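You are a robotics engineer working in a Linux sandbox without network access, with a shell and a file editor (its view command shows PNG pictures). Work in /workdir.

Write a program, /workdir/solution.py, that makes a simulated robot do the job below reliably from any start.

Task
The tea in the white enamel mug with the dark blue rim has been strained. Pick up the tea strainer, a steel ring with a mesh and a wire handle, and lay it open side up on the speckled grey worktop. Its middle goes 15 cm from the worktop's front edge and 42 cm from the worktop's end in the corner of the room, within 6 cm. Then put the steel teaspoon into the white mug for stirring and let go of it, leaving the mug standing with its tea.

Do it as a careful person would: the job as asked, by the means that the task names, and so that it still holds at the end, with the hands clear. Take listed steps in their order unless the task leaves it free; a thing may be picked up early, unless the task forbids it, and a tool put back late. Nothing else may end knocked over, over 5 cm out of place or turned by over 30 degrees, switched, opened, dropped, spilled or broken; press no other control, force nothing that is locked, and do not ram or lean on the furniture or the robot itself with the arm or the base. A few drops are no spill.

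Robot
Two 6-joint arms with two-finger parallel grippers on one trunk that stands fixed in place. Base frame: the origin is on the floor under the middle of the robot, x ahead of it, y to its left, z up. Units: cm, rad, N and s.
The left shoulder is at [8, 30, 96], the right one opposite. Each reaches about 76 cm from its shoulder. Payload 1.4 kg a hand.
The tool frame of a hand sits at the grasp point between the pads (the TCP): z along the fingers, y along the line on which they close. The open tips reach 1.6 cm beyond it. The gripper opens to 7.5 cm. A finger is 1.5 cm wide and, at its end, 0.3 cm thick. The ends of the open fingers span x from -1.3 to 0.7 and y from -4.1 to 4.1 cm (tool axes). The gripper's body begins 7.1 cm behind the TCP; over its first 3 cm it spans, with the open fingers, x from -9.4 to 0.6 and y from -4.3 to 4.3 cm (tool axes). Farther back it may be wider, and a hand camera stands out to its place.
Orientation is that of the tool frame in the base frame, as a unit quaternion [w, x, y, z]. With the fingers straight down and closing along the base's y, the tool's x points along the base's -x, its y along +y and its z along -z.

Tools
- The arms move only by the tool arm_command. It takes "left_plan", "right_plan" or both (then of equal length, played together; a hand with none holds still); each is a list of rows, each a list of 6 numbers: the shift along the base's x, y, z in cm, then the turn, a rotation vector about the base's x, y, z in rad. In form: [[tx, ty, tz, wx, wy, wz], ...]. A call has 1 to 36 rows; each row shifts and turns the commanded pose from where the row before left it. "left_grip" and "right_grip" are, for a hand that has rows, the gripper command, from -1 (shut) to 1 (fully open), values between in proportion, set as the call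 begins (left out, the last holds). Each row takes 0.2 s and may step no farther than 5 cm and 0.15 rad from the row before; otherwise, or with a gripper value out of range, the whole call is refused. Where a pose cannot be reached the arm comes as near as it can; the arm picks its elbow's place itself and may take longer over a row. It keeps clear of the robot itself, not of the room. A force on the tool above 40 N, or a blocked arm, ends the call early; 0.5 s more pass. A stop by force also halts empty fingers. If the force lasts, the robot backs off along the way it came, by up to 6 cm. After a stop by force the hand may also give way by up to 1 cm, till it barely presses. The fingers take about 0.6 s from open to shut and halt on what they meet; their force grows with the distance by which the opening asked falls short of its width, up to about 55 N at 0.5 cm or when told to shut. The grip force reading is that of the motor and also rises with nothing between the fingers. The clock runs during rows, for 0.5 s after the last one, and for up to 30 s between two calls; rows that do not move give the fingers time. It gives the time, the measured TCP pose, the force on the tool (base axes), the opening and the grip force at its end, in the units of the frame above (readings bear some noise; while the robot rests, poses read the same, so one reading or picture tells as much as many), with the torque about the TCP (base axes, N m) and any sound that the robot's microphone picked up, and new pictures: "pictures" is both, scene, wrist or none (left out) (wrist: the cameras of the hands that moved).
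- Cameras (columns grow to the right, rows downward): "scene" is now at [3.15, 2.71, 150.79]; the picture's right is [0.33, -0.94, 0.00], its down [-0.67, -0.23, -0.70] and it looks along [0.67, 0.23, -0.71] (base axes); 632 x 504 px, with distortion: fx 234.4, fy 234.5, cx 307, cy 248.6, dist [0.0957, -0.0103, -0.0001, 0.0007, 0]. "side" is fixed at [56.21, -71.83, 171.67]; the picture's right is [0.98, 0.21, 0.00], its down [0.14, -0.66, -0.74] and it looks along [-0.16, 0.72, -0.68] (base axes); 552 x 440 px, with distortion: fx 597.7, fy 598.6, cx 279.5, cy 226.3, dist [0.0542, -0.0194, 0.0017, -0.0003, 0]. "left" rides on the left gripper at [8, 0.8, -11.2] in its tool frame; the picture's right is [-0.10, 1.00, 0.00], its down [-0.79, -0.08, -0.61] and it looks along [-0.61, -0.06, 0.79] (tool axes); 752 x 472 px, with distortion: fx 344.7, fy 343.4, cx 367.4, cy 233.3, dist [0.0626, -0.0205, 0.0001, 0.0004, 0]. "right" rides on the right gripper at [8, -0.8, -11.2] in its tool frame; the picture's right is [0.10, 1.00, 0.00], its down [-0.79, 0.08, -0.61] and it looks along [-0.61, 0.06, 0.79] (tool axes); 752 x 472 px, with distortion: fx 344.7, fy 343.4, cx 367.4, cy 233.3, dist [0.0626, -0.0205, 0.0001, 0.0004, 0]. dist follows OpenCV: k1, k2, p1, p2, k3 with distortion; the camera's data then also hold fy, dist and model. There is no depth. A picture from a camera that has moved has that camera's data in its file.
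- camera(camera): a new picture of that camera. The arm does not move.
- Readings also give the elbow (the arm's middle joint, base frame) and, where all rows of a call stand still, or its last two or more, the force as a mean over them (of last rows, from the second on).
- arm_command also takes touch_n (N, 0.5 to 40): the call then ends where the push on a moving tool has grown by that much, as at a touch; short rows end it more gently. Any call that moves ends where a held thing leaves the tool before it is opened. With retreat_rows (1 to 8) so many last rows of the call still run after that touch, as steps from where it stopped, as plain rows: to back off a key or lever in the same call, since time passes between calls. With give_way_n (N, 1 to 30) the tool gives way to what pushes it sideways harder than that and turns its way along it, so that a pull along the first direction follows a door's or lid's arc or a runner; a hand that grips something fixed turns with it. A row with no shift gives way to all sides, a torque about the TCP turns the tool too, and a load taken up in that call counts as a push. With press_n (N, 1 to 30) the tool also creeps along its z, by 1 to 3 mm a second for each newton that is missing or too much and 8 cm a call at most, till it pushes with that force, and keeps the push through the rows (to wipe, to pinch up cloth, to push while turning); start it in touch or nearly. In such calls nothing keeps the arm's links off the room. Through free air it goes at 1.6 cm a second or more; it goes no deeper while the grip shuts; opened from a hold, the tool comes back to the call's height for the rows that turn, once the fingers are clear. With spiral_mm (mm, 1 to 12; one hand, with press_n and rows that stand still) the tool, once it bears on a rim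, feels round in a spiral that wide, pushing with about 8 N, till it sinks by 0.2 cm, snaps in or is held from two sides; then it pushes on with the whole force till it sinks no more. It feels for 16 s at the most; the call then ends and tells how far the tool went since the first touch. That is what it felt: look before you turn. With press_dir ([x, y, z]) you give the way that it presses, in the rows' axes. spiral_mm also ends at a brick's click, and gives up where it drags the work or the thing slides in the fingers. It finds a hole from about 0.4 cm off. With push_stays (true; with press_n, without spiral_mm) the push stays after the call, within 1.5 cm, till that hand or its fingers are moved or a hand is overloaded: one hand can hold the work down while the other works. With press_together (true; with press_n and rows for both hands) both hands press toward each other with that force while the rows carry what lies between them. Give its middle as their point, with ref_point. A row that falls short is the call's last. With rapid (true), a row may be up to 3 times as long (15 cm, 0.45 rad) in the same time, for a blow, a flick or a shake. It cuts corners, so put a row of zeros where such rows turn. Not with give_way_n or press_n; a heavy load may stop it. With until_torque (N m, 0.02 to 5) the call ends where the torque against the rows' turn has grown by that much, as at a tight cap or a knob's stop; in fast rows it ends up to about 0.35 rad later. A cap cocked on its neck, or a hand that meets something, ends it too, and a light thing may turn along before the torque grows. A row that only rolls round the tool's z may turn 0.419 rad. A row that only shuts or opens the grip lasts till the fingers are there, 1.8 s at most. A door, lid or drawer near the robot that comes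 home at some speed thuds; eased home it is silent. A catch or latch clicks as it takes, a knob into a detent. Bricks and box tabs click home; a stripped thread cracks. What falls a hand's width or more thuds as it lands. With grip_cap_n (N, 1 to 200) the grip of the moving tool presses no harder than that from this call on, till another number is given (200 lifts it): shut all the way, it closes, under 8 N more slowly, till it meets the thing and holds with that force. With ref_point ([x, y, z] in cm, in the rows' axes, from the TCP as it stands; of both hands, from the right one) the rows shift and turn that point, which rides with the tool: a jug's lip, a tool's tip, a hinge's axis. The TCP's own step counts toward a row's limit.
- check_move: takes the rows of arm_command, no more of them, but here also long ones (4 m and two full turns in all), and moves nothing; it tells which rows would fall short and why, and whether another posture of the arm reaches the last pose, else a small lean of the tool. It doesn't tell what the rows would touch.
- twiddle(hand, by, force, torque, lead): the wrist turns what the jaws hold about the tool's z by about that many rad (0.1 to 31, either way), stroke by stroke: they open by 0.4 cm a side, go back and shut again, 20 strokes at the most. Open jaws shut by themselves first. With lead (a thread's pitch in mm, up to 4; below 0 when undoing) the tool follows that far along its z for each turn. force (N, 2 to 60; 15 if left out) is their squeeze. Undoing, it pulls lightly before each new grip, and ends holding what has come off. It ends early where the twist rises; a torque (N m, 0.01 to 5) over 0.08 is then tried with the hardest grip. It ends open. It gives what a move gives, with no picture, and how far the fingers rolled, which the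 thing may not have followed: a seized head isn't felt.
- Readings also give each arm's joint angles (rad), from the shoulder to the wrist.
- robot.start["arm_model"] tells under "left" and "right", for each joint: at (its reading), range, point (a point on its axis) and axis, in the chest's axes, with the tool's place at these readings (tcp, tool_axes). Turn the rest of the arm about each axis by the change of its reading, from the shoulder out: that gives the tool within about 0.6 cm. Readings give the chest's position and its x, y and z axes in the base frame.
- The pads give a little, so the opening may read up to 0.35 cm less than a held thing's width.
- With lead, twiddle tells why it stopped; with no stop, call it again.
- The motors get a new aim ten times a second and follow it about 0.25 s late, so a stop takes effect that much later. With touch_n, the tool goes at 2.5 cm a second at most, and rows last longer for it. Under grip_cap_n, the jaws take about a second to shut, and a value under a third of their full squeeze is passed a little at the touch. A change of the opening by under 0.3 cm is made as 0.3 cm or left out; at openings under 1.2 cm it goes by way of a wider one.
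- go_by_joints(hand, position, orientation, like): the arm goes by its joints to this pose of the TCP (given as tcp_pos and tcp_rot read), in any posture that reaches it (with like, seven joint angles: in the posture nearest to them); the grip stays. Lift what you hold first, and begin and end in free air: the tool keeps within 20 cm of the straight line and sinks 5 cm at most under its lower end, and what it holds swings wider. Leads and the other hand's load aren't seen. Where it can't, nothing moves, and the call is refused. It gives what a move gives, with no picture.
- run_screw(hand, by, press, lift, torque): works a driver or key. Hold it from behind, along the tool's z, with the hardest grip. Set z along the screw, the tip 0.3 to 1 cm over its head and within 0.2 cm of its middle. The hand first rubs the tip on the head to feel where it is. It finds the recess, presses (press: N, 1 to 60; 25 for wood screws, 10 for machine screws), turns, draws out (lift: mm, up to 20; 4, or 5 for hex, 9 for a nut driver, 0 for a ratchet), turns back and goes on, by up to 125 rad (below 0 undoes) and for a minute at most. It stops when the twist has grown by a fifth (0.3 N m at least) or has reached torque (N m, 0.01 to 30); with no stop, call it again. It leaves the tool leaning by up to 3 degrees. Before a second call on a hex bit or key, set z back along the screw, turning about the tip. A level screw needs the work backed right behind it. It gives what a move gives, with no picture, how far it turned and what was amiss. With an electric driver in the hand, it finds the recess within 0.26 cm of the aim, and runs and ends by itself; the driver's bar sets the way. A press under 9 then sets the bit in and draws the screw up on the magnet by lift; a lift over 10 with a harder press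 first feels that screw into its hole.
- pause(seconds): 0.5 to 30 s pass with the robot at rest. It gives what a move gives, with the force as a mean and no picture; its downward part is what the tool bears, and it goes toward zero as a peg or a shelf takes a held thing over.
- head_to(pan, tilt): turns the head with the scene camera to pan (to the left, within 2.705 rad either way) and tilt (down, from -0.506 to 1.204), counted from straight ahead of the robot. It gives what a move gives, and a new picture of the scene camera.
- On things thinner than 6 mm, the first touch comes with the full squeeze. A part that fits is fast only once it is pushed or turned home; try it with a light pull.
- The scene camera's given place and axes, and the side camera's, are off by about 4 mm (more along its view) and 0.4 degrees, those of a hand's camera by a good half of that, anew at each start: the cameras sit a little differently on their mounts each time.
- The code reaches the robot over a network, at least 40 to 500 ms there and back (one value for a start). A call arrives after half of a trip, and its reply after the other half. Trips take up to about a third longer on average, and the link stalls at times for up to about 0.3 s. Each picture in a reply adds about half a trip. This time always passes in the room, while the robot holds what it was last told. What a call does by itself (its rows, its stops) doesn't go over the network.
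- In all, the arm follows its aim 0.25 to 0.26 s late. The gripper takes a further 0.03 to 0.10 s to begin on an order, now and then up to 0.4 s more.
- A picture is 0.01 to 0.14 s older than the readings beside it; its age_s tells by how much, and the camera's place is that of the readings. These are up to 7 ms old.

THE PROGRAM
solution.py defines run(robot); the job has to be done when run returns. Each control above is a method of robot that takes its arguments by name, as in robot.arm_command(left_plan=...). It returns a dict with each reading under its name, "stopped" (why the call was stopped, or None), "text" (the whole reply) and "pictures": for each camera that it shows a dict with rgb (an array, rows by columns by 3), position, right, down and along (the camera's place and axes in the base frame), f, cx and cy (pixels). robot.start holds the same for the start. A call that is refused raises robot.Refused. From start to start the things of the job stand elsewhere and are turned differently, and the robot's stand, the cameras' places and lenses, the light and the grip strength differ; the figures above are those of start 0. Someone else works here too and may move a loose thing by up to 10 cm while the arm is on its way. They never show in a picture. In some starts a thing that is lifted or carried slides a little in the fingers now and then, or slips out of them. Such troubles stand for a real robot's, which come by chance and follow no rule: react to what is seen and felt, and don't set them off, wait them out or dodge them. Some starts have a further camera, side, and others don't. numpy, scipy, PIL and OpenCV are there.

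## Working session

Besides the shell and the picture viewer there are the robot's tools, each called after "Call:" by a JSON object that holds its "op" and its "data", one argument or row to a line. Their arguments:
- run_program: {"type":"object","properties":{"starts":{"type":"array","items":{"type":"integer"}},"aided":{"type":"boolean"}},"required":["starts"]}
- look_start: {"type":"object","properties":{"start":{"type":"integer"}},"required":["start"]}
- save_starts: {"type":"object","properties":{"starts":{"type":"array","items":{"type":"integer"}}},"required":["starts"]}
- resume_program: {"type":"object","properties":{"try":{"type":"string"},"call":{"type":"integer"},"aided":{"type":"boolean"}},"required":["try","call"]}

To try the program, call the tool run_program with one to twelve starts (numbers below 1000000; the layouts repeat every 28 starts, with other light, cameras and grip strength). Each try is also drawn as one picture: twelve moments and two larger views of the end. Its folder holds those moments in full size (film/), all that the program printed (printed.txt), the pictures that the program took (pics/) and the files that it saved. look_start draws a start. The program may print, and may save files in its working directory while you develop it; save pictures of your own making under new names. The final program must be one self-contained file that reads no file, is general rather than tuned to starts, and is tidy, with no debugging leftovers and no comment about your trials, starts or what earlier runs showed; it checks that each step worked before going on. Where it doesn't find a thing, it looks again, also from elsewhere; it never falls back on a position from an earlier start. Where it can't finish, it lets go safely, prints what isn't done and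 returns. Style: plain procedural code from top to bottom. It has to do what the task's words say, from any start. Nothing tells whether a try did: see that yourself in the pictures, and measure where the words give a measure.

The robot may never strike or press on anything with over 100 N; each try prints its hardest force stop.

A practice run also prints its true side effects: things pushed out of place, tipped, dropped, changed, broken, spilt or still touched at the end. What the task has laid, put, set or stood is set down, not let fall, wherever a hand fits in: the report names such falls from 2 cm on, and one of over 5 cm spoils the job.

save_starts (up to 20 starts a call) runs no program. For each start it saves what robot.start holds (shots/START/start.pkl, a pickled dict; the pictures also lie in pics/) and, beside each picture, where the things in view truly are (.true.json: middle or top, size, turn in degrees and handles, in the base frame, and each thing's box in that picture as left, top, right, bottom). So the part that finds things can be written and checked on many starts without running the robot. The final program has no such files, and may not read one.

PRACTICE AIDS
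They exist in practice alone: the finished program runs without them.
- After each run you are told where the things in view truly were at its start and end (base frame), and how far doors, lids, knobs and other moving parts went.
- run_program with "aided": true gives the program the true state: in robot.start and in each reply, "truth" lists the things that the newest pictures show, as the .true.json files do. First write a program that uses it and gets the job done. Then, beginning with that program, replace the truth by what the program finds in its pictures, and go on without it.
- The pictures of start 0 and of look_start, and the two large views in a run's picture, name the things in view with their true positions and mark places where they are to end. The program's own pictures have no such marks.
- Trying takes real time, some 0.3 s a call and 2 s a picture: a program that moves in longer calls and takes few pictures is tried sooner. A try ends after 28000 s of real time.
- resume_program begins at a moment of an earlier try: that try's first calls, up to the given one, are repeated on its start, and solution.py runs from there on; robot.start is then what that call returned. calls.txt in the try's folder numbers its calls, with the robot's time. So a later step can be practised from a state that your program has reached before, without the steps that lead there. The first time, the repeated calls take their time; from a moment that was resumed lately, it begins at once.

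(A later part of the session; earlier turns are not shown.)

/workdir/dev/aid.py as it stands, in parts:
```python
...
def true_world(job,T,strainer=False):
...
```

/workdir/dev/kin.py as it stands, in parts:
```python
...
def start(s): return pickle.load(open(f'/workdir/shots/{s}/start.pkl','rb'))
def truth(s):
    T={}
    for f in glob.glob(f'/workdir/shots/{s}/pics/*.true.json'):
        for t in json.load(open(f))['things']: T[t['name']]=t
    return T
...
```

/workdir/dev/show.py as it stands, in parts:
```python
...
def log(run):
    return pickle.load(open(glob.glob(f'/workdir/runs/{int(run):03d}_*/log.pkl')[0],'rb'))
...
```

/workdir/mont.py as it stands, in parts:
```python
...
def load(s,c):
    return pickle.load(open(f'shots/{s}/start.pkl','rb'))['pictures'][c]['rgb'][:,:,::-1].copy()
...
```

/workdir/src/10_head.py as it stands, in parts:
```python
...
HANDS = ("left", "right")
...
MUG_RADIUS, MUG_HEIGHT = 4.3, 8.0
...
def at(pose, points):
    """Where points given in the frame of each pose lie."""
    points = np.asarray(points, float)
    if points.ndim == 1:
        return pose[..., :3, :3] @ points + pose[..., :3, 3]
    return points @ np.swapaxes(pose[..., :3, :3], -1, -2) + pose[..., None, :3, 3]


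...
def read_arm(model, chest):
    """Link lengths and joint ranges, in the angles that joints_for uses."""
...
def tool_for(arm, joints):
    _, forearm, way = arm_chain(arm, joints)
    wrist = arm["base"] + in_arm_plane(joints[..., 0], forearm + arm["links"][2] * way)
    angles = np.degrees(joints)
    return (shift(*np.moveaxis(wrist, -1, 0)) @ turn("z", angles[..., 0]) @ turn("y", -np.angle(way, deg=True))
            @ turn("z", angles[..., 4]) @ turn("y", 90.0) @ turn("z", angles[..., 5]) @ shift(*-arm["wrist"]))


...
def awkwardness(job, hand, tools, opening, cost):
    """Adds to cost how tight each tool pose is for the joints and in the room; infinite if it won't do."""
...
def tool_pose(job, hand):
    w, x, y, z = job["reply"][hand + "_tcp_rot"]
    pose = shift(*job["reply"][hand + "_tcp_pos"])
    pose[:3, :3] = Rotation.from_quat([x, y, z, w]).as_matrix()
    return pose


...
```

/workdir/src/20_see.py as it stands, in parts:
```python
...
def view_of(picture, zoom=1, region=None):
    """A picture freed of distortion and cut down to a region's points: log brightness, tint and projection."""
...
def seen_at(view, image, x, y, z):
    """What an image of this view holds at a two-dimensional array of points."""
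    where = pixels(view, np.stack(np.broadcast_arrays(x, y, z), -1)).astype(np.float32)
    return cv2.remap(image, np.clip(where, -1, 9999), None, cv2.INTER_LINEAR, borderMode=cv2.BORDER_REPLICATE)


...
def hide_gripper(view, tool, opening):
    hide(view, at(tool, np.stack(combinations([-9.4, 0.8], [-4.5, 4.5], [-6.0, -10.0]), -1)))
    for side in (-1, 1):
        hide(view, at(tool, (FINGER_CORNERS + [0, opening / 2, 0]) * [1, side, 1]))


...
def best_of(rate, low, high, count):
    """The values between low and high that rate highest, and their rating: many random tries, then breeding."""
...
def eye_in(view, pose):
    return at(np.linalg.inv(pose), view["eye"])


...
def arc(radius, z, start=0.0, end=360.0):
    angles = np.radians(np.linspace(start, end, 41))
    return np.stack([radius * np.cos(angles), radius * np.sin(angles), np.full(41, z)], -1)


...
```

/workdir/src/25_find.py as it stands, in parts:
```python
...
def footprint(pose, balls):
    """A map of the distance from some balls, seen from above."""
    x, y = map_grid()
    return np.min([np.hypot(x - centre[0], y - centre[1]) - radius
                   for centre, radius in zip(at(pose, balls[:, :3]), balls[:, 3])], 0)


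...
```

```bash
cd /workdir && cat src/25_find.py; cat dev/pics.py dev/res.py dev/spy.py dev/aid.py; cat runs/012_start24/notes.txt | cut -c1-220
```

```text
# ---------------------------------------------------------------- finding the things

def find_edges(view):
    """The worktop's front edge, over the green doors, and its end, a dark line along the left wall; or None."""
    x = np.arange(22, 75, 0.1)
    green = np.median(seen_at(view, view["tint"][..., 1], x, np.arange(-15, 15, 0.3)[:, None], WORKTOP - SLAB), 0)
    drop = sum(-width * ndimage.gaussian_filter1d(green, width, order=1) for width in (4, 30))
    front = x[np.argmax(drop)]
    y = np.arange(45, 90, 0.1)
    light = seen_at(view, view["light"], front + np.arange(12, 46, 0.3)[:, None], y, WORKTOP)
    darker = np.median(-ndimage.gaussian_filter(light, (6, 2.5), order=(0, 1)), 0)
    wall = np.median(light[:, 70:] - light[:, 5:-65], 0)
    line = np.maximum(darker[:-70], 0) * wall
    note('edges', drop.max(), line.max() * 1e3, np.max(line * (np.abs(y[:-70] - y[np.argmax(line)]) > 2)) * 1e3) #DEV
    return (front, y[np.argmax(line)] - 0.4) if drop.max() > 0.02 and line.max() > 0.001 else None


def coloured(view):
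    """Where a view shows sizeable patches of colour."""
    return np.linalg.norm(broadly(view["tint"], 15), axis=-1) > 0.1


def work_area(job):
    """The lowest and the highest x, y and heading for a thing in the front part of the worktop."""
    return [job["front"], -40.0, -200.0], [job["front"] + FREE_DEPTH - 3, job["end"] - 10, 200.0]


def on_worktop(values):
    x, y, yaw = values.T
    return shift(x, y, WORKTOP) @ turn("z", yaw)


def find_mug(job, view, size):
    """Pose (handle along x) and match of a mug that is size times as wide, deep and tall as the enamel one."""
    eye, stretch = view["eye"], np.diag([*size, 1])

    def facing(values):
        x, y, _ = values.T
        return shift(x, y, WORKTOP) @ turn("z", np.degrees(np.arctan2(eye[1] - y, eye[0] - x))) @ stretch

    body = mug_outline(np.array([50.0, 0, eye[2] - WORKTOP]))
    (x, y, _), score = best_of(lambda values: match(view, body, facing(values)), *work_area(job), 40000)
    poses = shift(x, y, WORKTOP) @ turn("z", np.arange(-180, 180, 4.0))
    return poses[np.argmax(match(view, mug_handle_outline(), poses @ stretch))], score


def blueness(view):
    return np.clip(view["tint"][..., 2] - view["tint"][..., 0], 0.2, 1.0)


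def find_enamel_mug(job, view):
    mug, score = find_mug(job, {**view, "hidden": view["hidden"] | grown(blueness(view) > 0.5, 3)}, (1, 1, 1))
    note('mug', score) #DEV
    return mug if score > 0.22 else None


def map_grid():
    return np.indices(MAP_SHAPE) * MAP_STEP + MAP_CORNER[:, None, None]


def footprint(pose, balls):
    """A map of the distance from some balls, seen from above."""
    x, y = map_grid()
    return np.min([np.hypot(x - centre[0], y - centre[1]) - radius
                   for centre, radius in zip(at(pose, balls[:, :3]), balls[:, 3])], 0)


def map_worktop(job, view):
    """Notes the worktop's edges, the mugs and the other obstacles from a view of the head. False if they don't show."""
    if "mug" not in job:
        edges = find_edges(view)
        if edges is None:
            return False
        job["front"], job["end"] = edges
    mug = find_enamel_mug(job, view)
    if mug is None:
        return False
    blue, blue_score = find_mug(job, {**view, "light": blueness(view)}, BLUE_MUG_SIZE)
    x, y = map_grid()
    job["mug"], job["mugs"] = mug, [mug]
    job.setdefault("expected", mug[:2, 3])
    job["clutter"] = [(22.0, job["front"] + FREE_DEPTH - x), (7.3, footprint(mug, MUG_BALLS[1:]))]
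    if blue_score > 0.14:
        job["mugs"].append(blue @ np.diag([*BLUE_MUG_SIZE, 1]))
        job["clutter"].append((MUG_HEIGHT * BLUE_MUG_SIZE[2], footprint(blue, MUG_BALLS)))
    flat = seen_at(view, coloured(view) * (1 - grown(without_mugs(job, view)["hidden"], 4)), x, y, WORKTOP + 0.5)
    flat[(x < job["front"] + 1) | (y > job["end"] - 3)] = 0
    if flat.any():
        job["clutter"].append((1.0, MAP_STEP * (ndimage.distance_transform_edt(flat == 0)
                                                - ndimage.distance_transform_edt(flat))))
    return True


def without_mugs(job, view):
    view = copy_of(view)
    for mug in job["mugs"]:
        hide(view, at(mug, np.r_[arc(MUG_RADIUS, 0), arc(MUG_RADIUS, MUG_HEIGHT)]))
        hide(view, at(mug, flanks(mug_handle_outline(), 0.5, eye_in(view, mug))))
    return view


def bare_worktop(job, view):
    """A view that keeps only the small things on the bare worktop, and how strongly each place glints."""
    view = copy_of(view)
    hide(view, np.stack(combinations([job["front"] + FREE_DEPTH, 150], [-60, 80], [WORKTOP, WORKTOP + 30]), -1))
    at_the_back = view["hidden"] > 0
    hide(view, np.stack(combinations([job["front"] - 2], [-60, 80], [WORKTOP - 2, WORKTOP - 40]), -1))
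    if job["laid"] is not None:
        hide(view, at(job["laid"], strainer_outline(80 * UP)))
    view = without_mugs(job, view)
    ground = broadly(view["light"], 41)
    steps = cv2.morphologyEx(ground, cv2.MORPH_GRADIENT, np.ones((9, 9), np.uint8)) > 0.22
    level = np.median(seen_at(view, ground, job["front"] + np.arange(3, 30.0)[:, None], np.arange(-25, 45.0), WORKTOP))
    _, patch, sizes, _ = cv2.connectedComponentsWithStats((broadly(view["light"], 9) < level - 0.7).astype(np.uint8))
    dark = (patch > 0) & ((sizes[patch, cv2.CC_STAT_AREA] > 600) | np.isin(patch, patch[at_the_back]))
    hidden = 1 - grown(1 - grown(view["hidden"] | grown(steps | coloured(view), 3) | grown(dark, 12), 14), 14)
    detail = (view["light"] - ground) * (hidden == 0)
    unrest = np.sqrt(cv2.GaussianBlur(cv2.GaussianBlur(detail, (0, 0), 1.5) ** 2, (0, 0), 4))
    return {**view, "light": detail, "hidden": hidden, "glint": np.tanh(unrest / 0.2)}


def without_mug_outline(job, view):
    view = copy_of(view)
    hide(view, at(job["mug"], np.r_[mug_outline(eye_in(view, job["mug"])), mug_handle_outline()]), filled=False)
    return view


def spoon_in_mug(job, view):
    """The match of the spoon's handle, coming out of the tea and leaning on the mug's rim."""
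    def leaning(values):
        side, askew, slope, spin, along = values.T
        return (job["mug"] @ turn("z", side) @ shift(-4.05, 0, MUG_HEIGHT + 0.1) @ turn("z", askew) @ turn("y", slope)
                @ turn("x", spin) @ shift(along, 0, -0.3))

    edge = SPOON_SHAPE[:3, :8].T
    view, outline = without_mug_outline(job, view), strokes(np.r_[edge[::-1] * [1, -1, 1], edge], 0.4)
    rim = pixels(view, at(job["mug"], arc(MUG_RADIUS, MUG_HEIGHT))).astype(np.int32)
    brown = cv2.blur(view["tint"][..., 0] - view["tint"][..., 2], (3, 3)) > 0.2
    tea = cv2.findNonZero(cv2.fillConvexPoly(np.zeros_like(view["hidden"]), rim, 1) * brown)
    if tea is not None:
        cv2.polylines(view["hidden"], [cv2.convexHull(tea)], True, 1, 9)
    return best_of(lambda v: match(view, outline, leaning(v)), [-200, -20, 42, -200, 2.5], [200, 20, 70, 200, 5.5], 60000)[1]


def find_strainer_on_mug(job, view):
    """Pose and match of the strainer, with its handle on the mug's rim and its bowl in the mug or on the far rim."""
    def across_mug(values):
        yaw, along, aside, slope = values.T
        slope = slope + np.interp(along, [5.0, 6.0, 7.2, 8.6], [0, 12, 20, SLOPE_ON_MUG])
        return job["mug"] @ turn("z", yaw) @ shift(-4.2, aside, MUG_HEIGHT + 0.1) @ turn("y", -slope) @ shift(along, 0, 0)

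    view, outline = without_mug_outline(job, view), strainer_outline(80 * UP)
    values, score = best_of(lambda v: match(view, outline, across_mug(v)), [-200, 4, -1.5, -4], [200, 10, 1.5, 4], 60000)
    return across_mug(values), score


def search_worktop(job, thing, rate):
    """The place that rates highest for a thing, and its rating.

    Places count for less far from where it is expected, and where a close look has missed it.
    """
    def weighed(values):
        places = on_worktop(values)
        weight = np.interp(np.linalg.norm(values[:, :2] - job["expected"], axis=1), [22, 50], [1, 0.6])
        for spot in job["ruled out"]:
            weight[np.linalg.norm(at(places, thing["balls"][0, :3])[:, :2] - spot[:2], axis=1) < 2.5] *= 0.6
        return rate(places) * weight

    values, score = best_of(weighed, *work_area(job), 400000)
    return on_worktop(values), score


def strainer_at_rest():
    return shift(0, 0, BOWL_DEPTH + 0.1) @ turn("y", -SLOPE_ON_WORKTOP)


def find_strainer(job, view):
    """The strainer's pose on the mug or on the worktop, or None."""
    pose, score = find_strainer_on_mug(job, view)
    note('strainer on mug', score) #DEV
    if score > 0.14:
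        return pose
    view, outline = bare_worktop(job, view), strainer_outline(80 * UP)
    place, score = search_worktop(job, STRAINER, lambda places: match(view, outline, places @ strainer_at_rest()))
    note('strainer on worktop', score, place[:2, 3], heading(place)) #DEV
    return place @ strainer_at_rest() if score > 0.16 else None


def find_spoon(job, view):
    """The spoon's pose on the worktop, found by its outline and the glint of its bowl, or None."""
    def rate(places):
        return match(view, outline, places) + 0.3 * seen_at(view, view["glint"], *at(places, [[4.8, 0, 1.0]]).T)[0]

    view, outline = bare_worktop(job, view), spoon_outline(80 * UP)
    place, score = search_worktop(job, SPOON, rate)
    note('spoon on worktop', score, place[:2, 3], heading(place)) #DEV
    return place if score > 0.33 else None
import sys,glob,pickle; sys.path.insert(0,'/workdir/dev')
from show import grid,proj
import cv2,numpy as np
# usage: pics.py cols scale run:start:tag,tag ...
ims=[]
for a in sys.argv[3:]:
    run,st,tags=a.split(':');tags=tags.split(',')
    L=pickle.load(open(f'/workdir/runs/{int(run):03d}_start{st}/log.pkl','rb'))
    for i,(t,r,c) in enumerate(L):
        for cam,p in r['pictures'].items():
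            if t in tags or str(i) in tags or t+'/'+cam in tags:
                im=p['rgb'][:,:,::-1].copy()
                if cam in('left','right'): im=im[::-1,::-1].copy()
                else:
                    u=proj(p,[52,3,95.])[0];im=cv2.resize(cv2.getRectSubPix(im,(251,157),tuple(map(float,u))),None,fx=3,fy=3,interpolation=cv2.INTER_CUBIC)
                cv2.putText(im,f'{st}: {i} {t}',(5,25),0,.9,(0,0,255),2);ims.append(im)
grid(ims,int(sys.argv[1]),'/workdir/v/a.png',float(sys.argv[2]))
from data import *
import os
for name,L in logs(sys.argv[1]):
    run,st=name.split(':');d=f'/workdir/runs/{int(run):03d}_start{st}/'
    txt=open(d+'notes.txt').read()
    g=lambda p:' '.join(re.findall(p,txt))
    print(name,'t',L[-1][1]['time'],'| onmug',g(r'strainer on mug (\S+)'),'| laid',g(r'laid off goal (\S+)'),'| shut',g(r'shut open (\S+)'),'| miss',g(r'miss \[(\S+)'),'| over',g(r'over open.*(TIP.*)'),'| in',g(r'down open.*TIP (\[[^]]*\])'),'| seen',g(r'spoon in mug (\S+)'))


import pickle, time, traceback
KEEP=('tea strainer','teaspoon','enamel mug','mug','store unit worktop')
class Spy:
    def __init__(s,r): s.r=r; s.start=r.start; s.Refused=r.Refused; s.log=[]; s.T={}; s.tag=''; s.last=r.start; s.add('start',{},r.start)
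    def add(s,name,kw,rep):
        rep=dict(rep)
        rep['truth']=[t for t in rep.get('truth',[]) if t['name'] in KEEP]
        for t in rep['truth']: s.T[t['name']]=t
        if 'time' in rep: s.last=rep
        s.log.append((s.tag or name,{**s.last,**rep},kw)); s.tag=''
    def __getattr__(s,name):
        def f(**kw):
            rep=getattr(s.r,name)(**kw); s.add(name,kw,rep)
            if rep.get('stopped') or 'out of reach' in rep['text'] or 'sound' in rep['text']:
                note('  !! call',len(s.log)-1,rep.get('stopped'),[l[:150] for l in rep['text'].split('\n') if 'reach' in l or 'sound' in l])
            return rep
        return f
_run=run
def run(robot):
    global NOTES
    NOTES=open('notes.txt','w')
    spy=Spy(robot)
    try: _run(spy)
    except Exception: print(traceback.format_exc())
    pickle.dump(spy.log,open('log.pkl','wb'))


import sys
NOTES=sys.stdout
def note(*a):
    def f(x):
        if isinstance(x,(tuple,list,np.ndarray)): return '['+' '.join(f(y) for y in x)+']'
        return f'{x:.2f}'.rstrip('0').rstrip('.') if isinstance(x,(float,np.floating)) else str(x)
    print(*[f(x) for x in a],file=NOTES,flush=True)

def true_world(job,T,strainer=False):
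    e=lambda t:np.array([np.cos(np.radians(t['yaw'])),np.sin(np.radians(t['yaw']))])
    m=T['enamel mug'];b=T['mug'];top=T['store unit worktop']['top']
    mug=np.array(m['centre'][:2])-1.6*e(m);bl=np.array(b['centre'][:2])-1.9*e(b)
    X,Y=np.indices(MAP_SHAPE)*MAP_STEP+MAP_CORNER[:,None,None]
    disc=lambda c,r: np.hypot(X-c[0],Y-c[1])-r
    mid=np.minimum.reduce([disc(bl,3.9),disc(bl+5*e(b),1.2),disc(bl+6.7*e(b),1)])
    hd=np.minimum(disc(mug+5.2*e(m),1),disc(mug+6.6*e(m),1))
    low=outside_corner(Y-(top[1]-14),top[0]-23.5-X)
    job.update(loose=[],front=top[0]-30,end=top[1]+70,mug=shift(*mug,WORKTOP)@turn("z",m["yaw"]),clutter=[(9.5,mid),(7.3,hd),(1.,low),(22,top[0]+6-X)])
    if strainer:
        s=T['tea strainer'];c=np.array(s['centre'][:2])
        job['clutter'].append((4.5,np.minimum.reduce([disc(c+4.7*e(s),3.5)]+[disc(c-k*e(s),1) for k in range(9)])))
def true_spoon(T):
    t=T['teaspoon'];return shift(t['centre'][0],t['centre'][1],WORKTOP)@turn('z',t['yaw'])
def true_strainer(T):
    t=T['tea strainer'];return shift(*t['centre'])@turn('z',t['yaw'])@turn('y',-t['tilt'])@shift(4.4,0,0.85)@turn('y',-13.)
def dev(a,b):
    d=np.linalg.inv(a)@b;return np.r_[d[:3,3],np.degrees(Rotation.from_matrix(d[:3,:3]).as_rotvec())].round(1)
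def state(job,hand,tag):
    thing,hold=job['hold']
    r=job['reply'];T=job['robot'].T;t=T.get('teaspoon' if thing is SPOON else 'tea strainer')
    a=[' ',len(job['robot'].log)-1,tag,'open',r[hand+'_opening'],'Fz',r[hand+'_force'][2]]
    if t:
        P=tool_pose(job,hand)@np.linalg.inv(hold)
        a+=['true',t['centre'],t['yaw'],t['tilt'],'off',(t['centre']-at(np.linalg.inv(job[hand]['error'])@P,[0,0,.7] if thing is SPOON else [-4.48,0,.16])).round(1)]
        if thing is SPOON and t['centre'][2]>96:
            d=np.array(t['centre'])-t['handles'][0];tip=t['centre']+7*d/np.linalg.norm(d)
            m=T['enamel mug'];y=np.radians(m['yaw']);m=np.array([m['centre'][0]-1.6*np.cos(y),m['centre'][1]-1.6*np.sin(y),WORKTOP])
            a+=['TIP',(tip-m).round(1),'err',(tip-m-(at(np.linalg.inv(job[hand]['error'])@P,SPOON_TIP)-job['mug'][:3,3])).round(1)]
    note(*a)
edges 0.04 10.67 0.26
mug 0.29
  look -3 0 3 30 hid 0 steep 29.06 cost 3.55
  see mug 1.3 score 0.47 moved [-0.8 -1.7 -0.2 -0.7 -0.9 -0]
strainer on mug 0.32
  strainer off [-0.4 0.7 0.5 -0.3 -1.8 -0.8]
strainer plan [left -11.6 40 0 16 2.88 3.43]
  look -3 0 3 -15 hid 0 steep 13.33 cost 7.23
  see mug 1 score 0.39 moved [-1 -0.7 0.1 -2.6 -1.6 -0]
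  see strainer 0.4 score 0.38 moved [0.2 0.1 -0.3 -0.1 1.1 1.3]
  see strainer 0.55 score 0.33 moved [-0.2 0.1 0.2 -1.3 1 0.2]
  see strainer 0.25 score 0.33 moved [-0.2 0.1 -0.2 -0.8 0.1 -0.1]
  error [-0.72 0.71 -0.28]
  16 shut open 1.73 Fz 1.5 true [58.7 5.8 100.7] -88 8 off [-0.8 -0.6 0.2]
  17 lifted open 1.67 Fz -2.8 true [58.5 5.6 101.5] -89 9 off [-0.9 -1.1 -1.1]
  !! call 18 stopped in row 3 (left hand): the held thing left the tool; the commanded pose is now the measured one []
SETBACK 18 stopped in row 3 (left hand): the held thing left the tool; the commanded pose is now the measured one
  18 down open 0 Fz -1.8 true [60.5 10.2 99.1] -113 14 off [-2.8 2.3 -8.2]
  20 free open 2.21 Fz -6.3 true [60.5 10.2 99.1] -113 14 off [-1.8 0.6 -13.3]
mug 0.37
  look -3 0 3 30 hid 0 steep 29.07 cost 3.56
  see mug 1.3 score 0.45 moved [-1 -1.8 -0.4 0.1 -1.2 0]
strainer on mug 0.25
  strainer off [-0.8 1.3 -2 1.1 30.5 5.1]
strainer plan [left -7 45 20 28 13.04 13.31]
  look -3 3 3 -15 hid 0.04 steep 28.18 cost 4.64
  see mug 1 score 0.42 moved [-1.2 -1 0.1 -2.4 -2.6 -0.1]
  see strainer 0.4 score 0.49 moved [0.1 0.5 -0.1 -0.2 -3 -5.3]
  see strainer 0.55 score 0.39 moved [-0.2 0.2 -0 -2.6 0.5 0.4]
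  see strainer 0.25 score 0.38 moved [0.2 0.1 0 1 0.5 0.2]
  error [-0.47 0.47 -0.44]
  34 shut open 0.27 Fz -0.2 true [60.5 10.4 99.6] -117 55 off [-1.5 0.3 0.9]
  35 lifted open 0.27 Fz -5 true [60 10.4 102.3] -117 56 off [-1.6 0.1 0.9]
  36 over open 0.27 Fz 1.8 true [66.8 19.7 98.8] -67 23 off [-1.8 -0.6 0.8]
  touch [0.39 0.43 0.34 0.52 0.35 0.39 0.2 0.06] [2.4 1.4 2.4 2.7 1.1 2.2 1.9 1.5 3.1] lag 0.89
  45 down open 0.27 Fz 3.1 true [66.9 19.7 94.1] -66 22 off [-1.9 -0.6 0.9]
  47 free open 5 Fz -1.9 true [66.5 19.5 94.6] -67 20 off [-0.9 -1 -2.3]
  look -3 3 9 0 hid 0 steep 34.84 cost 2.97
  see strainer 1 score 0.1 moved [-1.1 -2.4 -0.1 -2.8 5.6 -6.2]
SETBACK 49 the strainer isn't where it was expected
mug 0.38
  look -3 0 3 30 hid 0 steep 29.06 cost 3.56
  see mug 1.3 score 0.56 moved [-0.8 -1.6 -0.3 -0.5 -1.1 -0]
strainer on mug 0.04
strainer on worktop 0.2 [67.94 18.12] -68.56
  strainer off [0.2 1.1 -0.4 -0.1 3 -0.5]
strainer plan [left -7 15 0 28 6.47 8.67]
  look -6 0 3 -15 hid 0.01 steep 37.73 cost 2.55
  see strainer 1 score 0.15 moved [3.4 0.6 0.7 -1.3 0.3 11.6]
SETBACK 56 the strainer isn't where it was expected
mug 0.38
  look -3 0 3 30 hid 0 steep 29.06 cost 3.56
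  see mug 1.3 score 0.56 moved [-0.9 -1.6 -0.2 -0.3 -1 -0]
strainer on mug 0.04
strainer on worktop 0.4 [74.9 12.24] -60.65
  strainer off [-0.3 0.4 -0.3 -0.2 3 -0.6]
strainer plan [left -7 30 0 28 7.86 8.35]
  look -6 3 3 -15 hid 0 steep 27.31 cost 4.81
  see strainer 1 score 0.21 moved [-0.7 -0.5 -0.5 1.1 -1.1 -0.4]
  see strainer 0.55 score 0.23 moved [0.3 0.1 -0.3 -1 -0.6 1.4]
  see strainer 0.25 score 0.39 moved [0 -0 0.1 0.2 0.7 -0.5]
  error [-0.4 -0.04 -0.24]
  70 shut open 1.6 Fz 0.8 true [72.6 15.6 93.4] -61 2 off [-0.4 -0.4 0.2]
  !! call 71 stopped in row 5 (left hand): the held thing left the tool; the commanded pose is now the measured one []
SETBACK 71 stopped in row 5 (left hand): the held thing left the tool; the commanded pose is now the measured one
  73 down open 0.2 Fz 3.5 true [73.7 15.8 93.9] -72 55 off [0.2 -0.1 -0.9]
  75 free open 2.41 Fz -0.4 true [73.2 15.1 93.4] -110 3 off [1.8 -1.5 -3.6]
mug 0.38
  look -3 0 3 30 hid 0 steep 29.06 cost 3.56
  see mug 1.3 score 0.56 moved [-0.8 -1.7 -0.2 -0.7 -1.1 -0]
strainer on mug 0.05
strainer on worktop 0.3 [72.08 11.04] -111.67
  strainer off [-0.2 0.3 -0.3 -0.4 3 -1.6]
SETBACK 80 no grip on the strainer is within reach
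mug 0.37
  look -3 0 3 30 hid 0 steep 29.06 cost 3.56
  see mug 1.3 score 0.56 moved [-0.8 -1.7 -0.1 -0.4 -0.7 -0]
strainer on mug 0.05
strainer on worktop 0.29 [72.55 11.19] -105.57
  strainer off [-0.5 0.7 -0.2 1.1 3 4.3]
SETBACK 84 no grip on the strainer is within reach
mug 0.37
  look -3 0 3 30 hid 0 steep 29.06 cost 3.55
  see mug 1.3 score 0.55 moved [-0.9 -1.6 -0.2 -0.3 -0.7 -0]
strainer on mug 0.05
strainer on worktop 0.31 [71.83 11.1] -110.67
  strainer off [-0.2 0.1 -0.3 -0.2 3 -0.6]
SETBACK 88 no grip on the strainer is within reach
mug 0.38
  look -3 0 3 30 hid 0 steep 29.06 cost 3.56
  see mug 1.3 score 0.56 moved [-0.9 -1.6 -0.2 -0.1 -0.9 -0]
strainer on mug 0.04
strainer on worktop 0.3 [72.03 11.03] -109.67
  strainer off [-0.2 0.3 -0.3 0.1 3 0.3]
SETBACK 92 no grip on the strainer is within reach
```

```bash
cd /workdir/dev && python - <<'E'
import pickle,numpy as np
L=pickle.load(open('/workdir/runs/012_start24/log.pkl','rb'))
for i,(t,r,c) in enumerate(L):
    if 44<=i<=62:
        s=[x for x in r['truth'] if x['name']=='tea strainer']
        print(i,t,r['time'],list(r['pictures']),r['left_tcp_pos'],r['left_opening'],[(x['centre'],x['yaw'],x['tilt']) for x in s])
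E
python pics.py 2 0.8 12:24:49,53,54,55,56
```

```text
44 arm_command 92.4 [] [66.12, 22.55, 92.79] 0.27 [([66.9, 19.7, 94.1], -66.0, 23)]
45 arm_command 93.4 [] [66.19, 22.55, 92.73] 0.27 [([66.9, 19.7, 94.1], -66.0, 22)]
46 arm_command 95.2 [] [66.42, 22.64, 93.7] 5.0 [([66.3, 19.7, 93.4], -69.0, 3)]
47 arm_command 97.1 [] [64.85, 22.73, 96.38] 5.0 [([66.5, 19.5, 94.6], -67.0, 20)]
48 arm_command 98.9 [] [61.88, 25.3, 104.72] 5.0 [([65.1, 22.0, 93.4], -67.0, 0)]
49 wide 99.8 ['left'] [61.88, 25.33, 104.74] 5.0 [([65.2, 22.0, 93.4], -68.0, 3)]
50 arm_command 105.6 [] [20.52, 42.38, 104.09] 5.0 [([65.2, 22.0, 93.4], -68.0, 3)]
51 arm_command 107.2 [] [20.49, 42.35, 104.17] 7.51 [([65.2, 22.0, 93.4], -68.0, 3)]
52 survey 107.2 ['scene'] [20.49, 42.35, 104.17] 7.51 [([65.2, 22.0, 93.4], -68.0, 3)]
53 arm_command 113.1 [] [47.54, 10.17, 109.83] 7.51 [([65.2, 22.0, 93.4], -68.0, 3)]
54 overlook 114.0 ['left'] [47.54, 10.16, 109.85] 7.51 [([65.2, 22.0, 93.4], -68.0, 3)]
55 arm_command 119.0 [] [57.82, 24.98, 100.55] 7.51 [([70.2, 17.8, 93.4], -64.0, 2)]
56 wide 120.0 ['left'] [57.83, 25.01, 100.41] 7.51 [([72.5, 15.6, 93.4], -60.0, 3)]
57 arm_command 125.2 [] [20.84, 42.36, 104.22] 7.51 [([72.5, 15.6, 93.4], -60.0, 3)]
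58 survey 125.2 ['scene'] [20.84, 42.36, 104.22] 7.51 [([72.5, 15.6, 93.4], -60.0, 3)]
59 arm_command 131.1 [] [47.54, 9.93, 110.08] 7.51 [([72.5, 15.6, 93.4], -60.0, 3)]
60 overlook 132.1 ['left'] [47.52, 9.9, 110.09] 7.51 [([72.5, 15.6, 93.4], -60.0, 3)]
61 arm_command 137.0 [] [63.44, 22.09, 99.87] 7.51 [([72.5, 15.6, 93.4], -60.0, 3)]
62 wide 137.9 ['left'] [63.44, 22.09, 99.89] 7.51 [([72.5, 15.6, 93.4], -60.0, 3)]
```

View /workdir/v/a.png

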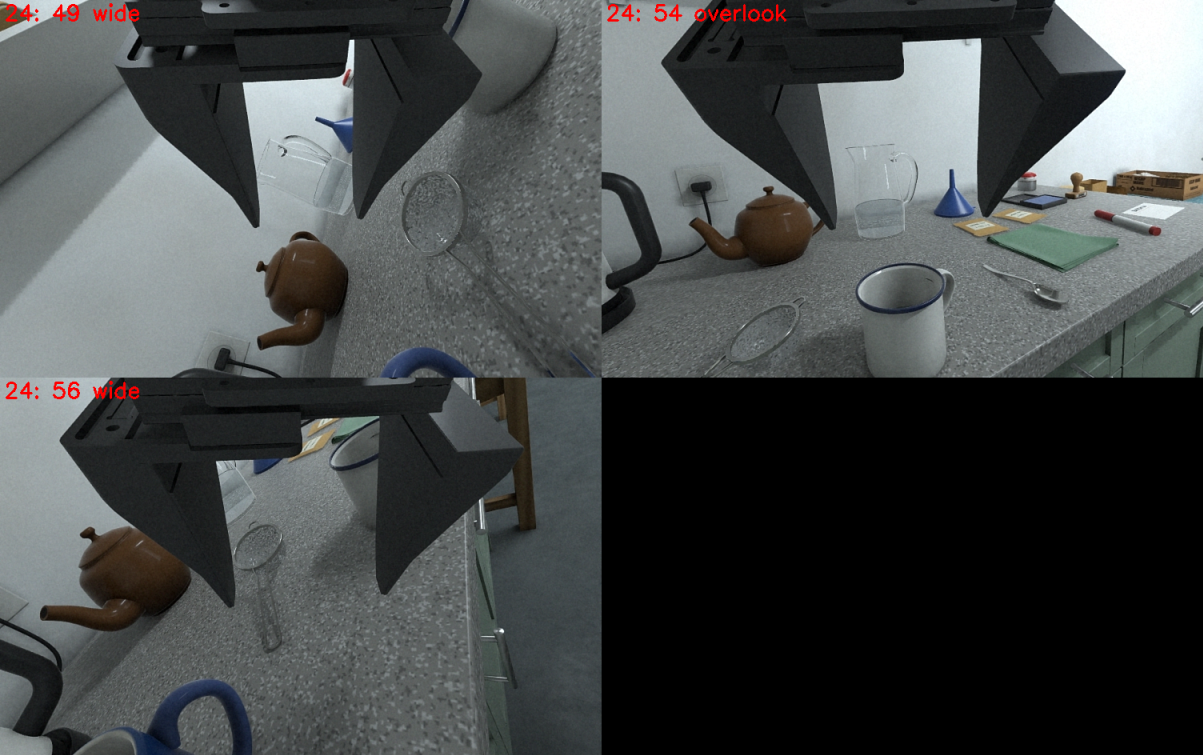

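```bash
cd /workdir && cat src/20_see.py; cat dev/lib.py dev/data.py dev/t3.py dev/ed.py; cat build.sh
```

```text
# ---------------------------------------------------------------- pictures

def view_of(picture, zoom=1, region=None):
    """A picture freed of distortion and cut down to a region's points: log brightness, tint and projection."""
    lens = np.array([[picture["f"], 0, picture["cx"]], [0, picture.get("fy", picture["f"]), picture["cy"]], [0, 0, 1]])
    axes = np.array([picture[name] for name in ("right", "down", "along")], float)
    eye = np.array(picture["position"], float)
    to_camera = np.c_[axes, -axes @ eye]
    low, high = np.zeros(2), np.array(picture["rgb"].shape[1::-1])
    if region is not None:
        corners = np.clip(pixels({"matrix": lens @ to_camera}, region), low, high)
        low, high = corners.min(0), corners.max(0)
    cut = np.array([[zoom, 0, -zoom * low[0]], [0, zoom, -zoom * low[1]], [0, 0, 1]]) @ lens
    source = cv2.initUndistortRectifyMap(lens, np.array(picture.get("dist", [0.0] * 5)), None, cut,
                                         [int(zoom * n) for n in high - low], cv2.CV_32FC1)
    colour = cv2.remap(np.log(picture["rgb"].astype(np.float32) + 10), *source, cv2.INTER_CUBIC,
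                       borderMode=cv2.BORDER_REPLICATE)
    outside = cv2.remap(np.zeros(picture["rgb"].shape[:2], np.uint8), *source, cv2.INTER_NEAREST, borderValue=1)
    tint = colour - colour.mean(-1, keepdims=True)
    return {"light": colour.mean(-1), "tint": tint - np.median(tint[::4, ::4], (0, 1)), "hidden": outside,
            "matrix": cut @ to_camera, "eye": eye, "zoom": zoom, "edges": None}


def copy_of(view):
    """A view in which more can be hidden without changing the given one."""
    return {**view, "hidden": view["hidden"].copy(), "edges": None}


def pixels(view, points):
    flat = points @ view["matrix"][:, :3].T + view["matrix"][:, 3]
    return flat[..., :2] / np.maximum(flat[..., 2:], 0.1)


def seen_at(view, image, x, y, z):
    """What an image of this view holds at a two-dimensional array of points."""
    where = pixels(view, np.stack(np.broadcast_arrays(x, y, z), -1)).astype(np.float32)
    return cv2.remap(image, np.clip(where, -1, 9999), None, cv2.INTER_LINEAR, borderMode=cv2.BORDER_REPLICATE)


def grown(mask, by):
    return cv2.dilate(mask.astype(np.uint8), cv2.getStructuringElement(cv2.MORPH_ELLIPSE, (2 * by + 1, 2 * by + 1)))


def broadly(image, size):
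    """A brightness or tint image without its thin and small features."""
    middle = np.median(image[::8, ::8])
    levels = np.clip((image - middle) * 80 + 128.5, 0, 255).astype(np.uint8)
    return (cv2.medianBlur(levels, size).astype(np.float32) - 128) / 80 + middle


def hide(view, points, filled=True):
    """Takes what lies within points, or only the strokes between pairs of them, out of later searches in this view."""
    drawn = np.clip(pixels(view, points.reshape(-1, 3)), -9999, 9999).astype(np.int32)
    if filled:
        hull = cv2.convexHull(drawn)
        cv2.fillConvexPoly(view["hidden"], hull, 1)
        cv2.polylines(view["hidden"], [hull], True, 1, 9)
    else:
        cv2.polylines(view["hidden"], drawn.reshape(-1, 2, 2), False, 1, 6)


def hide_gripper(view, tool, opening):
    hide(view, at(tool, np.stack(combinations([-9.4, 0.8], [-4.5, 4.5], [-6.0, -10.0]), -1)))
    for side in (-1, 1):
        hide(view, at(tool, (FINGER_CORNERS + [0, opening / 2, 0]) * [1, side, 1]))


def look(job, hand):
    """A new view from a hand's camera, once the arm has come to rest."""
    hold_still(job, hand, 1, pictures="wrist")
    view = view_of(job["reply"]["pictures"][hand])
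    hide_gripper(view, tool_pose(job, hand), opening_of(job, hand))
    return view


# ---------------------------------------------------------------- matching outlines to pictures

def edge_maps(view):
    """For each direction, how much each pixel speaks for (up to 1) or against an edge or line running that way."""
    across, along = 0.55 + 0.55 * view["zoom"], 4.0
    rows, columns = np.mgrid[-10:11, -10:11]
    maps = np.empty((DIRECTIONS, *view["light"].shape), np.float32)
    for layer, angle in zip(maps, np.arange(DIRECTIONS) * np.pi / DIRECTIONS):
        a = (columns * np.cos(angle) + rows * np.sin(angle)) / along
        b = (rows * np.cos(angle) - columns * np.sin(angle)) / across
        bell = np.exp(-(a * a + b * b) / 2)
        step, line = b * bell, 0.7 * (b * b - np.average(b * b, weights=bell)) * bell
        energy = cv2.magnitude(*(cv2.filter2D(view["light"], -1, kernel / bell.sum()) for kernel in (step, line)))
        layer[:] = energy / (0.003 + np.exp(cv2.blur(np.log(energy + 0.002), (41, 41))))
    strongest = cv2.dilate(maps.max(0), np.ones((5, 5), np.uint8))
    maps -= 0.7 + 0.4 * maps.mean(0)
    maps *= (view["hidden"] == 0) / (2 + 0.85 * strongest)
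    maps[:, [0, -1]] = maps[:, :, [0, -1]] = 0
    return maps


def match(view, outline, poses):
    """How well the picture bears out an outline (pairs of points) at each pose: about 0 by chance, 1 at best."""
    if view["edges"] is None:
        view["edges"] = edge_maps(view)
    height, width = view["light"].shape
    ends = np.c_[outline.reshape(-1, 3), np.ones(2 * len(outline))].T.astype(np.float32)
    scores = []
    for first in range(0, len(poses), 1000):
        flat = (view["matrix"] @ poses[first:first + 1000]).astype(np.float32).reshape(-1, 4) @ ends
        depth = np.maximum(flat[2::3], 0.1)
        u, v = flat[0::3] / depth, flat[1::3] / depth
        direction = np.rint(np.arctan2(v[:, 1::2] - v[:, ::2], u[:, 1::2] - u[:, ::2]) * (DIRECTIONS / np.pi))
        column = np.clip((u[:, 1::2] + u[:, ::2] + 1) / 2, 0, width - 1).astype(np.int32)
        row = np.clip((v[:, 1::2] + v[:, ::2] + 1) / 2, 0, height - 1).astype(np.int32)
        scores.append(view["edges"].take((direction.astype(np.int32) % DIRECTIONS * height + row) * width + column).mean(1))
    return np.concatenate(scores)


def best_of(rate, low, high, count):
    """The values between low and high that rate highest, and their rating: many random tries, then breeding."""
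    dice = np.random.default_rng(0)
    values = dice.uniform(low, high, (count, len(low)))
    rating = np.concatenate([rate(values[first:first + 20000]) for first in range(0, count, 20000)])
    for size in np.geomspace(1000, 100, 60).astype(int):
        best = np.argsort(-rating)[:size]
        values, rating = values[best], rating[best]
        stride = 10 ** dice.uniform(-2.0, 0.0, (size, 1)) * (dice.random(values.shape) < 0.8)
        bred = np.clip(values + stride * (dice.permutation(values) - dice.permutation(values)), low, high)
        bred_rating = rate(bred)
        better = bred_rating > rating
        values[better], rating[better] = bred[better], bred_rating[better]
    return values[np.argmax(rating)], rating.max()


def eye_in(view, pose):
    return at(np.linalg.inv(pose), view["eye"])


def fit(view, outline_for, guess, doubt, pivot=(0.0, 0.0, 0.0)):
    """The pose near guess that the picture bears out best, and the match of the part that can be seen there.

    doubt is how far the guess may well be off: along its x, y and z, and in degrees about them at pivot.
    """
    def nudged(values):
        x, y, z, roll, pitch, yaw = (values * doubt).T
        return (guess @ shift(pivot[0] + x, pivot[1] + y, pivot[2] + z) @ turn("z", yaw) @ turn("y", pitch)
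                @ turn("x", roll) @ shift(*np.negative(pivot)))

    values = np.zeros(6)
    for reach, count in ((2.5, 50000), (0.7, 3000)):
        outline = outline_for(eye_in(view, nudged(values)))
        values, _ = best_of(lambda v: match(view, outline, nudged(v)) - 0.004 * (v * v).sum(1),
                            values - reach, values + reach, count)
    pose = nudged(values)
    hidden = seen_at(view, view["hidden"], *at(pose, outline).T).mean()
    return pose, match(view, outline, pose[None])[0] / max(1 - hidden, 0.6)


# ---------------------------------------------------------------- outlines, each for an eye in the thing's frame

def strokes(points, length):
    """A line through points, cut into pieces of about that length."""
    points = np.array(points, float)
    way = np.r_[0, np.cumsum(np.linalg.norm(np.diff(points, axis=0), axis=1))]
    stations = np.linspace(0, way[-1], max(2, round(way[-1] / length) + 1))
    points = np.stack([np.interp(stations, way, axis) for axis in points.T], -1)
    return np.stack([points[:-1], points[1:]], 1)


def arc(radius, z, start=0.0, end=360.0):
    angles = np.radians(np.linspace(start, end, 41))
    return np.stack([radius * np.cos(angles), radius * np.sin(angles), np.full(41, z)], -1)


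def flanks(pieces, radius, eye):
    """Both edges of a rod along the pieces. Its radius may differ along x, y and z."""
    sideways = np.cross(pieces[:, 1] - pieces[:, 0], pieces.mean(1) - eye)
    sideways *= radius / np.linalg.norm(sideways, axis=1, keepdims=True)
    return np.concatenate([pieces + sideways[:, None], pieces - sideways[:, None]])


def silhouette(sections, eye, count):
    """The outline, in count pieces, of a body given as a row of cross-sections."""
    ahead = sections.mean((0, 1)) - eye
    axes = Rotation.align_vectors([UP], [ahead / np.linalg.norm(ahead)])[0].as_matrix()
    local, scale = (sections - eye) @ axes.T, 50 * np.linalg.norm(ahead)
    flat = local[..., :2] / np.maximum(local[..., 2:], 1) * scale + 600
    mask = np.zeros((1200, 1200), np.uint8)
    for pair in zip(flat, flat[1:]):
        cv2.fillConvexPoly(mask, cv2.convexHull(np.rint(np.concatenate(pair)).astype(np.int32)), 1)
    border = max(cv2.findContours(mask, cv2.RETR_EXTERNAL, cv2.CHAIN_APPROX_NONE)[0], key=len)
    pieces = strokes(border[:, 0], cv2.arcLength(border, False) / count)
    nearest = np.linalg.norm(pieces.mean(1)[:, None] - flat.reshape(-1, 2), axis=-1).argmin(1)
    rays = np.concatenate([(pieces - 600) / scale, np.ones((len(pieces), 2, 1))], -1)
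    return eye + rays * local[..., 2].ravel()[nearest, None, None] @ axes


def mug_outline(eye):
    facing = np.degrees(np.arctan2(eye[1], eye[0]))
    half = np.degrees(np.arccos(4.04 / max(4.04, np.hypot(*eye[:2]))))
    rim = arc(4.13, 7.78) if eye[2] > MUG_HEIGHT else arc(4.13, 7.78, facing - half, facing + half)
    parts = [flanks(strokes(rim, 0.9), [0.12, 0.12, 0.2], eye)]
    if half > 45:
        parts += [strokes([end + UP, end + 7 * UP], 0.8) for end in arc(4.04, 0, facing - half, facing + half)[[0, -1]]]
        parts.append(strokes(arc(3.94, 0.17, facing - half + 10, facing + half - 10), 0.8))
    return np.concatenate(parts)


def mug_handle_outline():
    return strokes(at(shift(4.9, 0, 4.5) @ turn("x", 90.0), arc(2.4, 0, -100, 100)), 0.5)


def strainer_outline(eye):
    wire = strokes(np.r_[STRAINER_WIRE, STRAINER_WIRE[-2::-1] * [1, -1, 1]], 0.8)
    bowl = np.array([arc(radius, z) for radius, z in STRAINER_BOWL])
    return np.concatenate([flanks(wire, 0.06, eye), strokes(arc(3.2, 0.15), 0.8), silhouette(bowl, eye, 30)])


def spoon_outline(eye):
    x = np.linspace(-7, 7, 85)[:, None]
    width, height, hollow = (np.interp(x, SPOON_SHAPE[0], row) for row in SPOON_SHAPE[1:])
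    side, up, _ = arc(1.0, 0).T
    sections = np.broadcast_arrays(x, width * side, height + 0.04 * up - hollow * np.minimum(up, 0) ** 2)
    return silhouette(np.stack(sections, -1), eye, 70)


# How each thing is fitted to a hand's view: doubt and pivot as in fit, and the least match that counts as seen.
MUG = {"name": "mug", "outline": mug_outline, "doubt": np.array([1.3, 1.3, 1.0, 3, 3, 0]), "pivot": (0, 0, 8), "enough": 0.28}
STRAINER = {"name": "strainer", "outline": strainer_outline, "doubt": np.array([1.3, 1.3, 1.0, 3, 3, 5]), "pivot": (-7, 0, 0),
            "enough": 0.17, "balls": STRAINER_BALLS}
SPOON = {"name": "spoon", "outline": spoon_outline, "doubt": np.array([1.3, 1.3, 0.6, 4, 3, 4]), "pivot": (0, 0, 0),
         "enough": 0.18, "balls": SPOON_BALLS}
import sys,time; sys.path.insert(0,'/workdir/dev')
from data import *
from show import grid
for _f in ('src/10_head.py','src/20_see.py','src/25_find.py','src/30_plan.py','dev/aid.py'):
    try: exec(compile(open('/workdir/'+_f).read(),_f,'exec'))
    except FileNotFoundError: pass
def mkview(cam,p,r):
    v=view_of(p,2,np.stack(combinations([22,100],[-50,90],[85,100]),-1)) if cam=='scene' else view_of(p)
    if cam!='scene': hide_gripper(v,tool_pose({'reply':r},cam),r[cam+'_opening'])
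    return v
def bgr(v): return np.clip(np.exp(v['light'][...,None]+v['tint'])*150/np.exp(np.percentile(v['light'],70))-10,0,255).astype(np.uint8)[...,::-1].copy()
def true_mug(T):
    m=T['enamel mug'];a=np.radians(m['yaw']);return shift(m['centre'][0]-1.6*np.cos(a),m['centre'][1]-1.6*np.sin(a),WORKTOP)
def tile(v,items,label,size=300,flip=None,margin=1.25):
    pts=[pixels(v,at(p,o.reshape(-1,3))).reshape(-1,2,2) for o,p,c in items]
    H,W=v['light'].shape
    a=np.clip(np.concatenate([q.reshape(-1,2) for q in pts]),0,[W,H]);c=(a.min(0)+a.max(0))/2;k=size/max(60,np.ptp(a,axis=0).max()*margin)
    if v['zoom']==1: k=-k
    A=np.array([[k,0,size/2-k*c[0]],[0,k,size/2-k*c[1]]]);im=cv2.warpAffine(bgr(v),A,(size,size),flags=cv2.INTER_CUBIC)
    for q,(o,p,col) in zip(pts,items):
        for m in np.clip(q.mean(1)*k+A[:,2],-99,999): cv2.circle(im,(int(m[0]*8),int(m[1]*8)),6,col,-1,cv2.LINE_AA,3)
    cv2.putText(im,label,(2,13),0,.45,(0,255,255),1);return im
def dev(a,b):
    d=np.linalg.inv(a)@b;return np.r_[d[:3,3],np.degrees(Rotation.from_matrix(d[:3,:3]).as_rotvec())].round(1)
import sys,glob,pickle,json,re; sys.path.insert(0,'/workdir/dev')
import numpy as np
from kin import start,truth
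def logs(pattern='*'):
    for f in sorted(glob.glob(f'/workdir/runs/{pattern}/log.pkl')):
        yield f.split('/')[-2].replace('_start',':').lstrip('0'),pickle.load(open(f,'rb'))
def pictures(tags,pattern='00[56]*',cams=('scene','left','right')):
    for name,L in logs(pattern):
        T={}
        for i,(t,r,c) in enumerate(L):
            T={**T,**{x['name']:x for x in r.get('truth',[])}}
            for cam,p in r['pictures'].items():
                if t in tags and cam in cams: yield f'{name}:{i}:{t}',cam,p,T,r
def shots():
    for s in sorted(int(f.split('/')[-1]) for f in glob.glob('/workdir/shots/*')):
        r=start(s); yield f'{s}','scene',r['pictures']['scene'],truth(s),r
import lib,io
from lib import *
d=start(0);job={h:{**read_arm(d['arm_model'][h],np.array([0,0,96.])),'failed':[]} for h in HANDS}
for s in map(int,sys.argv[1:]) if sys.argv[1:] else range(28):
    lib.NOTES=io.StringIO()
    T=truth(s);true_world(job,T);t=time.time()
    try:
        plan_strainer(job,true_strainer(T));t1=time.time()-t
        true_world(job,T,True);t=time.time()
        plan_spoon(job,true_spoon(T),3.)
    except Setback as e: note(e)
    print(s,round(t1,1),round(time.time()-t,1),lib.NOTES.getvalue().replace('\n',' ').replace(' plan',''))
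def sub(p,*pairs):
    s=open(p).read()
    for a,b in pairs:
        assert s.count(a)==1,(p,a,s.count(a))
        s=s.replace(a,b)
    open(p,'w').write(s)
def cut(p,a,b,new):
    s=open(p).read();i=s.index(a);j=s.index(b,i) if b else len(s);open(p,'w').write(s[:i]+new+s[j:])
#!/bin/bash
cd /workdir
if [ "$1" = final ]; then cat src/*.py | grep -v '#DEV$' > solution.py; else cat src/*.py dev/aid.py dev/spy.py > solution.py; fi
python3 -c "import ast;ast.parse(open('solution.py').read())" && wc -l solution.py
```

```bash
cd /workdir/dev && cat > t14.py <<'E'
import lib,io
from lib import *
d=start(0);job={h:{**read_arm(d['arm_model'][h],np.array([0,0,96.])),'failed':[]} for h in HANDS}
job['reply']=d
print(np.degrees(job['left']['low']).round(),np.degrees(job['left']['high']).round(),job['left']['links'],job['left']['wrist'],job['left']['shoulder'])
for h in HANDS:
    tool,view=tool_pose(job,h),view_of(d['pictures'][h])
    job[h]['sight']={"matrix": view["matrix"] @ tool, "eye": eye_in(view, tool),"hidden": view["hidden"]}
def overlook(job,hand,points,distance):
    sight = {**job[hand]["sight"], "hidden": np.pad(job[hand]["sight"]["hidden"][30:-30, 30:-30], 30, constant_values=1)}
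    hide_gripper(sight, np.eye(4), 7.5)
    def parts(joints):
        tools=tool_for(job[hand],joints)
        hidden = seen_at(sight, sight["hidden"], *at(np.linalg.inv(tools), points).T).mean(0)
        ray = at(tools, sight["eye"]) - points.mean(0)
        steepness = np.degrees(np.arctan2(ray[:, 2], np.hypot(ray[:, 0], ray[:, 1])))
        cost = 12 * hidden + ((np.linalg.norm(ray, axis=1) - distance) / 8) ** 2 + (np.maximum(0, 60 - steepness) / 20) ** 2+0.1*np.abs(joints[:,4:]).sum(1)
        return awkwardness(job, hand, tools, 7.5, np.where(cost<8,cost,np.inf)),hidden,steepness,np.linalg.norm(ray,axis=1),tools
    j,c=best_of(lambda j:-parts(j)[0],job[hand]['low'],job[hand]['high'],100000)
    p=parts(j[None]);return np.degrees(j).round(),[np.round(x[0],2) for x in p[:4]],p[4][0,:3,3].round()
for s in (2,4,14,17,22,24):
    T=truth(s);true_world(job,T)
    job['loose']=[(MUG_HEIGHT + 4, footprint(job["mug"], np.array([[0, 0, 0, 9.]])))]
    points = at(job["mug"], np.r_[arc(2, MUG_HEIGHT), arc(5, MUG_HEIGHT),arc(10, MUG_HEIGHT)])[::2]
    for h in HANDS:
        t=time.time();print(s,job['mug'][:2,3].round(),h,*overlook(job,h,points,25),round(time.time()-t,1))
E
python t14.py 2>&1 | sed 's/np.float64//g'
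```

```text
[-173.  -28. -161. -102.  -88. -118.] [148. 178.  12.  74.  88. 118.] [26.40265676 25.22083178  7.39705258] [-4.40379474e+00 -1.41642266e-03 -1.66355990e+01] (2+0j)
2 [45.  6.] left [-11.  87. -75. -74. -35. -81.] [(0.71), (0.03), (56.76), (27.38)] [ 39.  10. 111.] 0.8
2 [45.  6.] right [ 18.  69. -58. -77.  46.  85.] [(0.65), (0.02), (56.85), (28.58)] [ 42.  -3. 111.] 0.6
4 [50.  8.] left [-15.  79. -65. -74. -21. -89.] [(0.6), (0.03), (57.22), (25.63)] [ 44.   9. 110.] 0.6
4 [50.  8.] right [  55.   83.  -83.  -37.  -26. -103.] [(0.81), (0.02), (50.44), (28.21)] [ 42.   2. 111.] 0.6
14 [58.  6.] left [-10.  68. -54. -68. -31. -95.] [(0.59), (0.02), (56.1), (27.96)] [ 51.  10. 111.] 0.6
14 [58.  6.] right [  44.   63.  -44.  -68.  -20. -105.] [(0.82), (0.02), (58.21), (29.96)] [ 51.  -0. 113.] 0.6
17 [65.  2.] left [137. 148.   8.  62. -36. -73.] [(1.25), (0.08), (57.28), (26.16)] [ 58.  -0. 110.] 0.6
17 [65.  2.] right [  52.   48.  -40.  -46.  -50. -105.] [(1.46), (0.03), (48.68), (29.56)] [ 53.   6. 111.] 0.6
22 [59.  6.] left [-33.  65. -49. -68.  17.  99.] [(0.61), (0.03), (58.85), (26.17)] [ 54.  10. 110.] 0.6
22 [59.  6.] right [ 50.  62. -56. -47. -41. -95.] [(1.02), (0.03), (50.65), (28.35)] [ 51.   1. 111.] 0.6
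24 [59.  6.] left [-35.  78. -74. -46.  23. 104.] [(0.85), (0.03), (53.41), (27.92)] [ 52.  10. 111.] 0.7
24 [59.  6.] right [  40.   74.  -66.  -47.  -13. -101.] [(1.3), (0.03), (47.73), (29.63)] [ 51.  -3. 111.] 0.6
```

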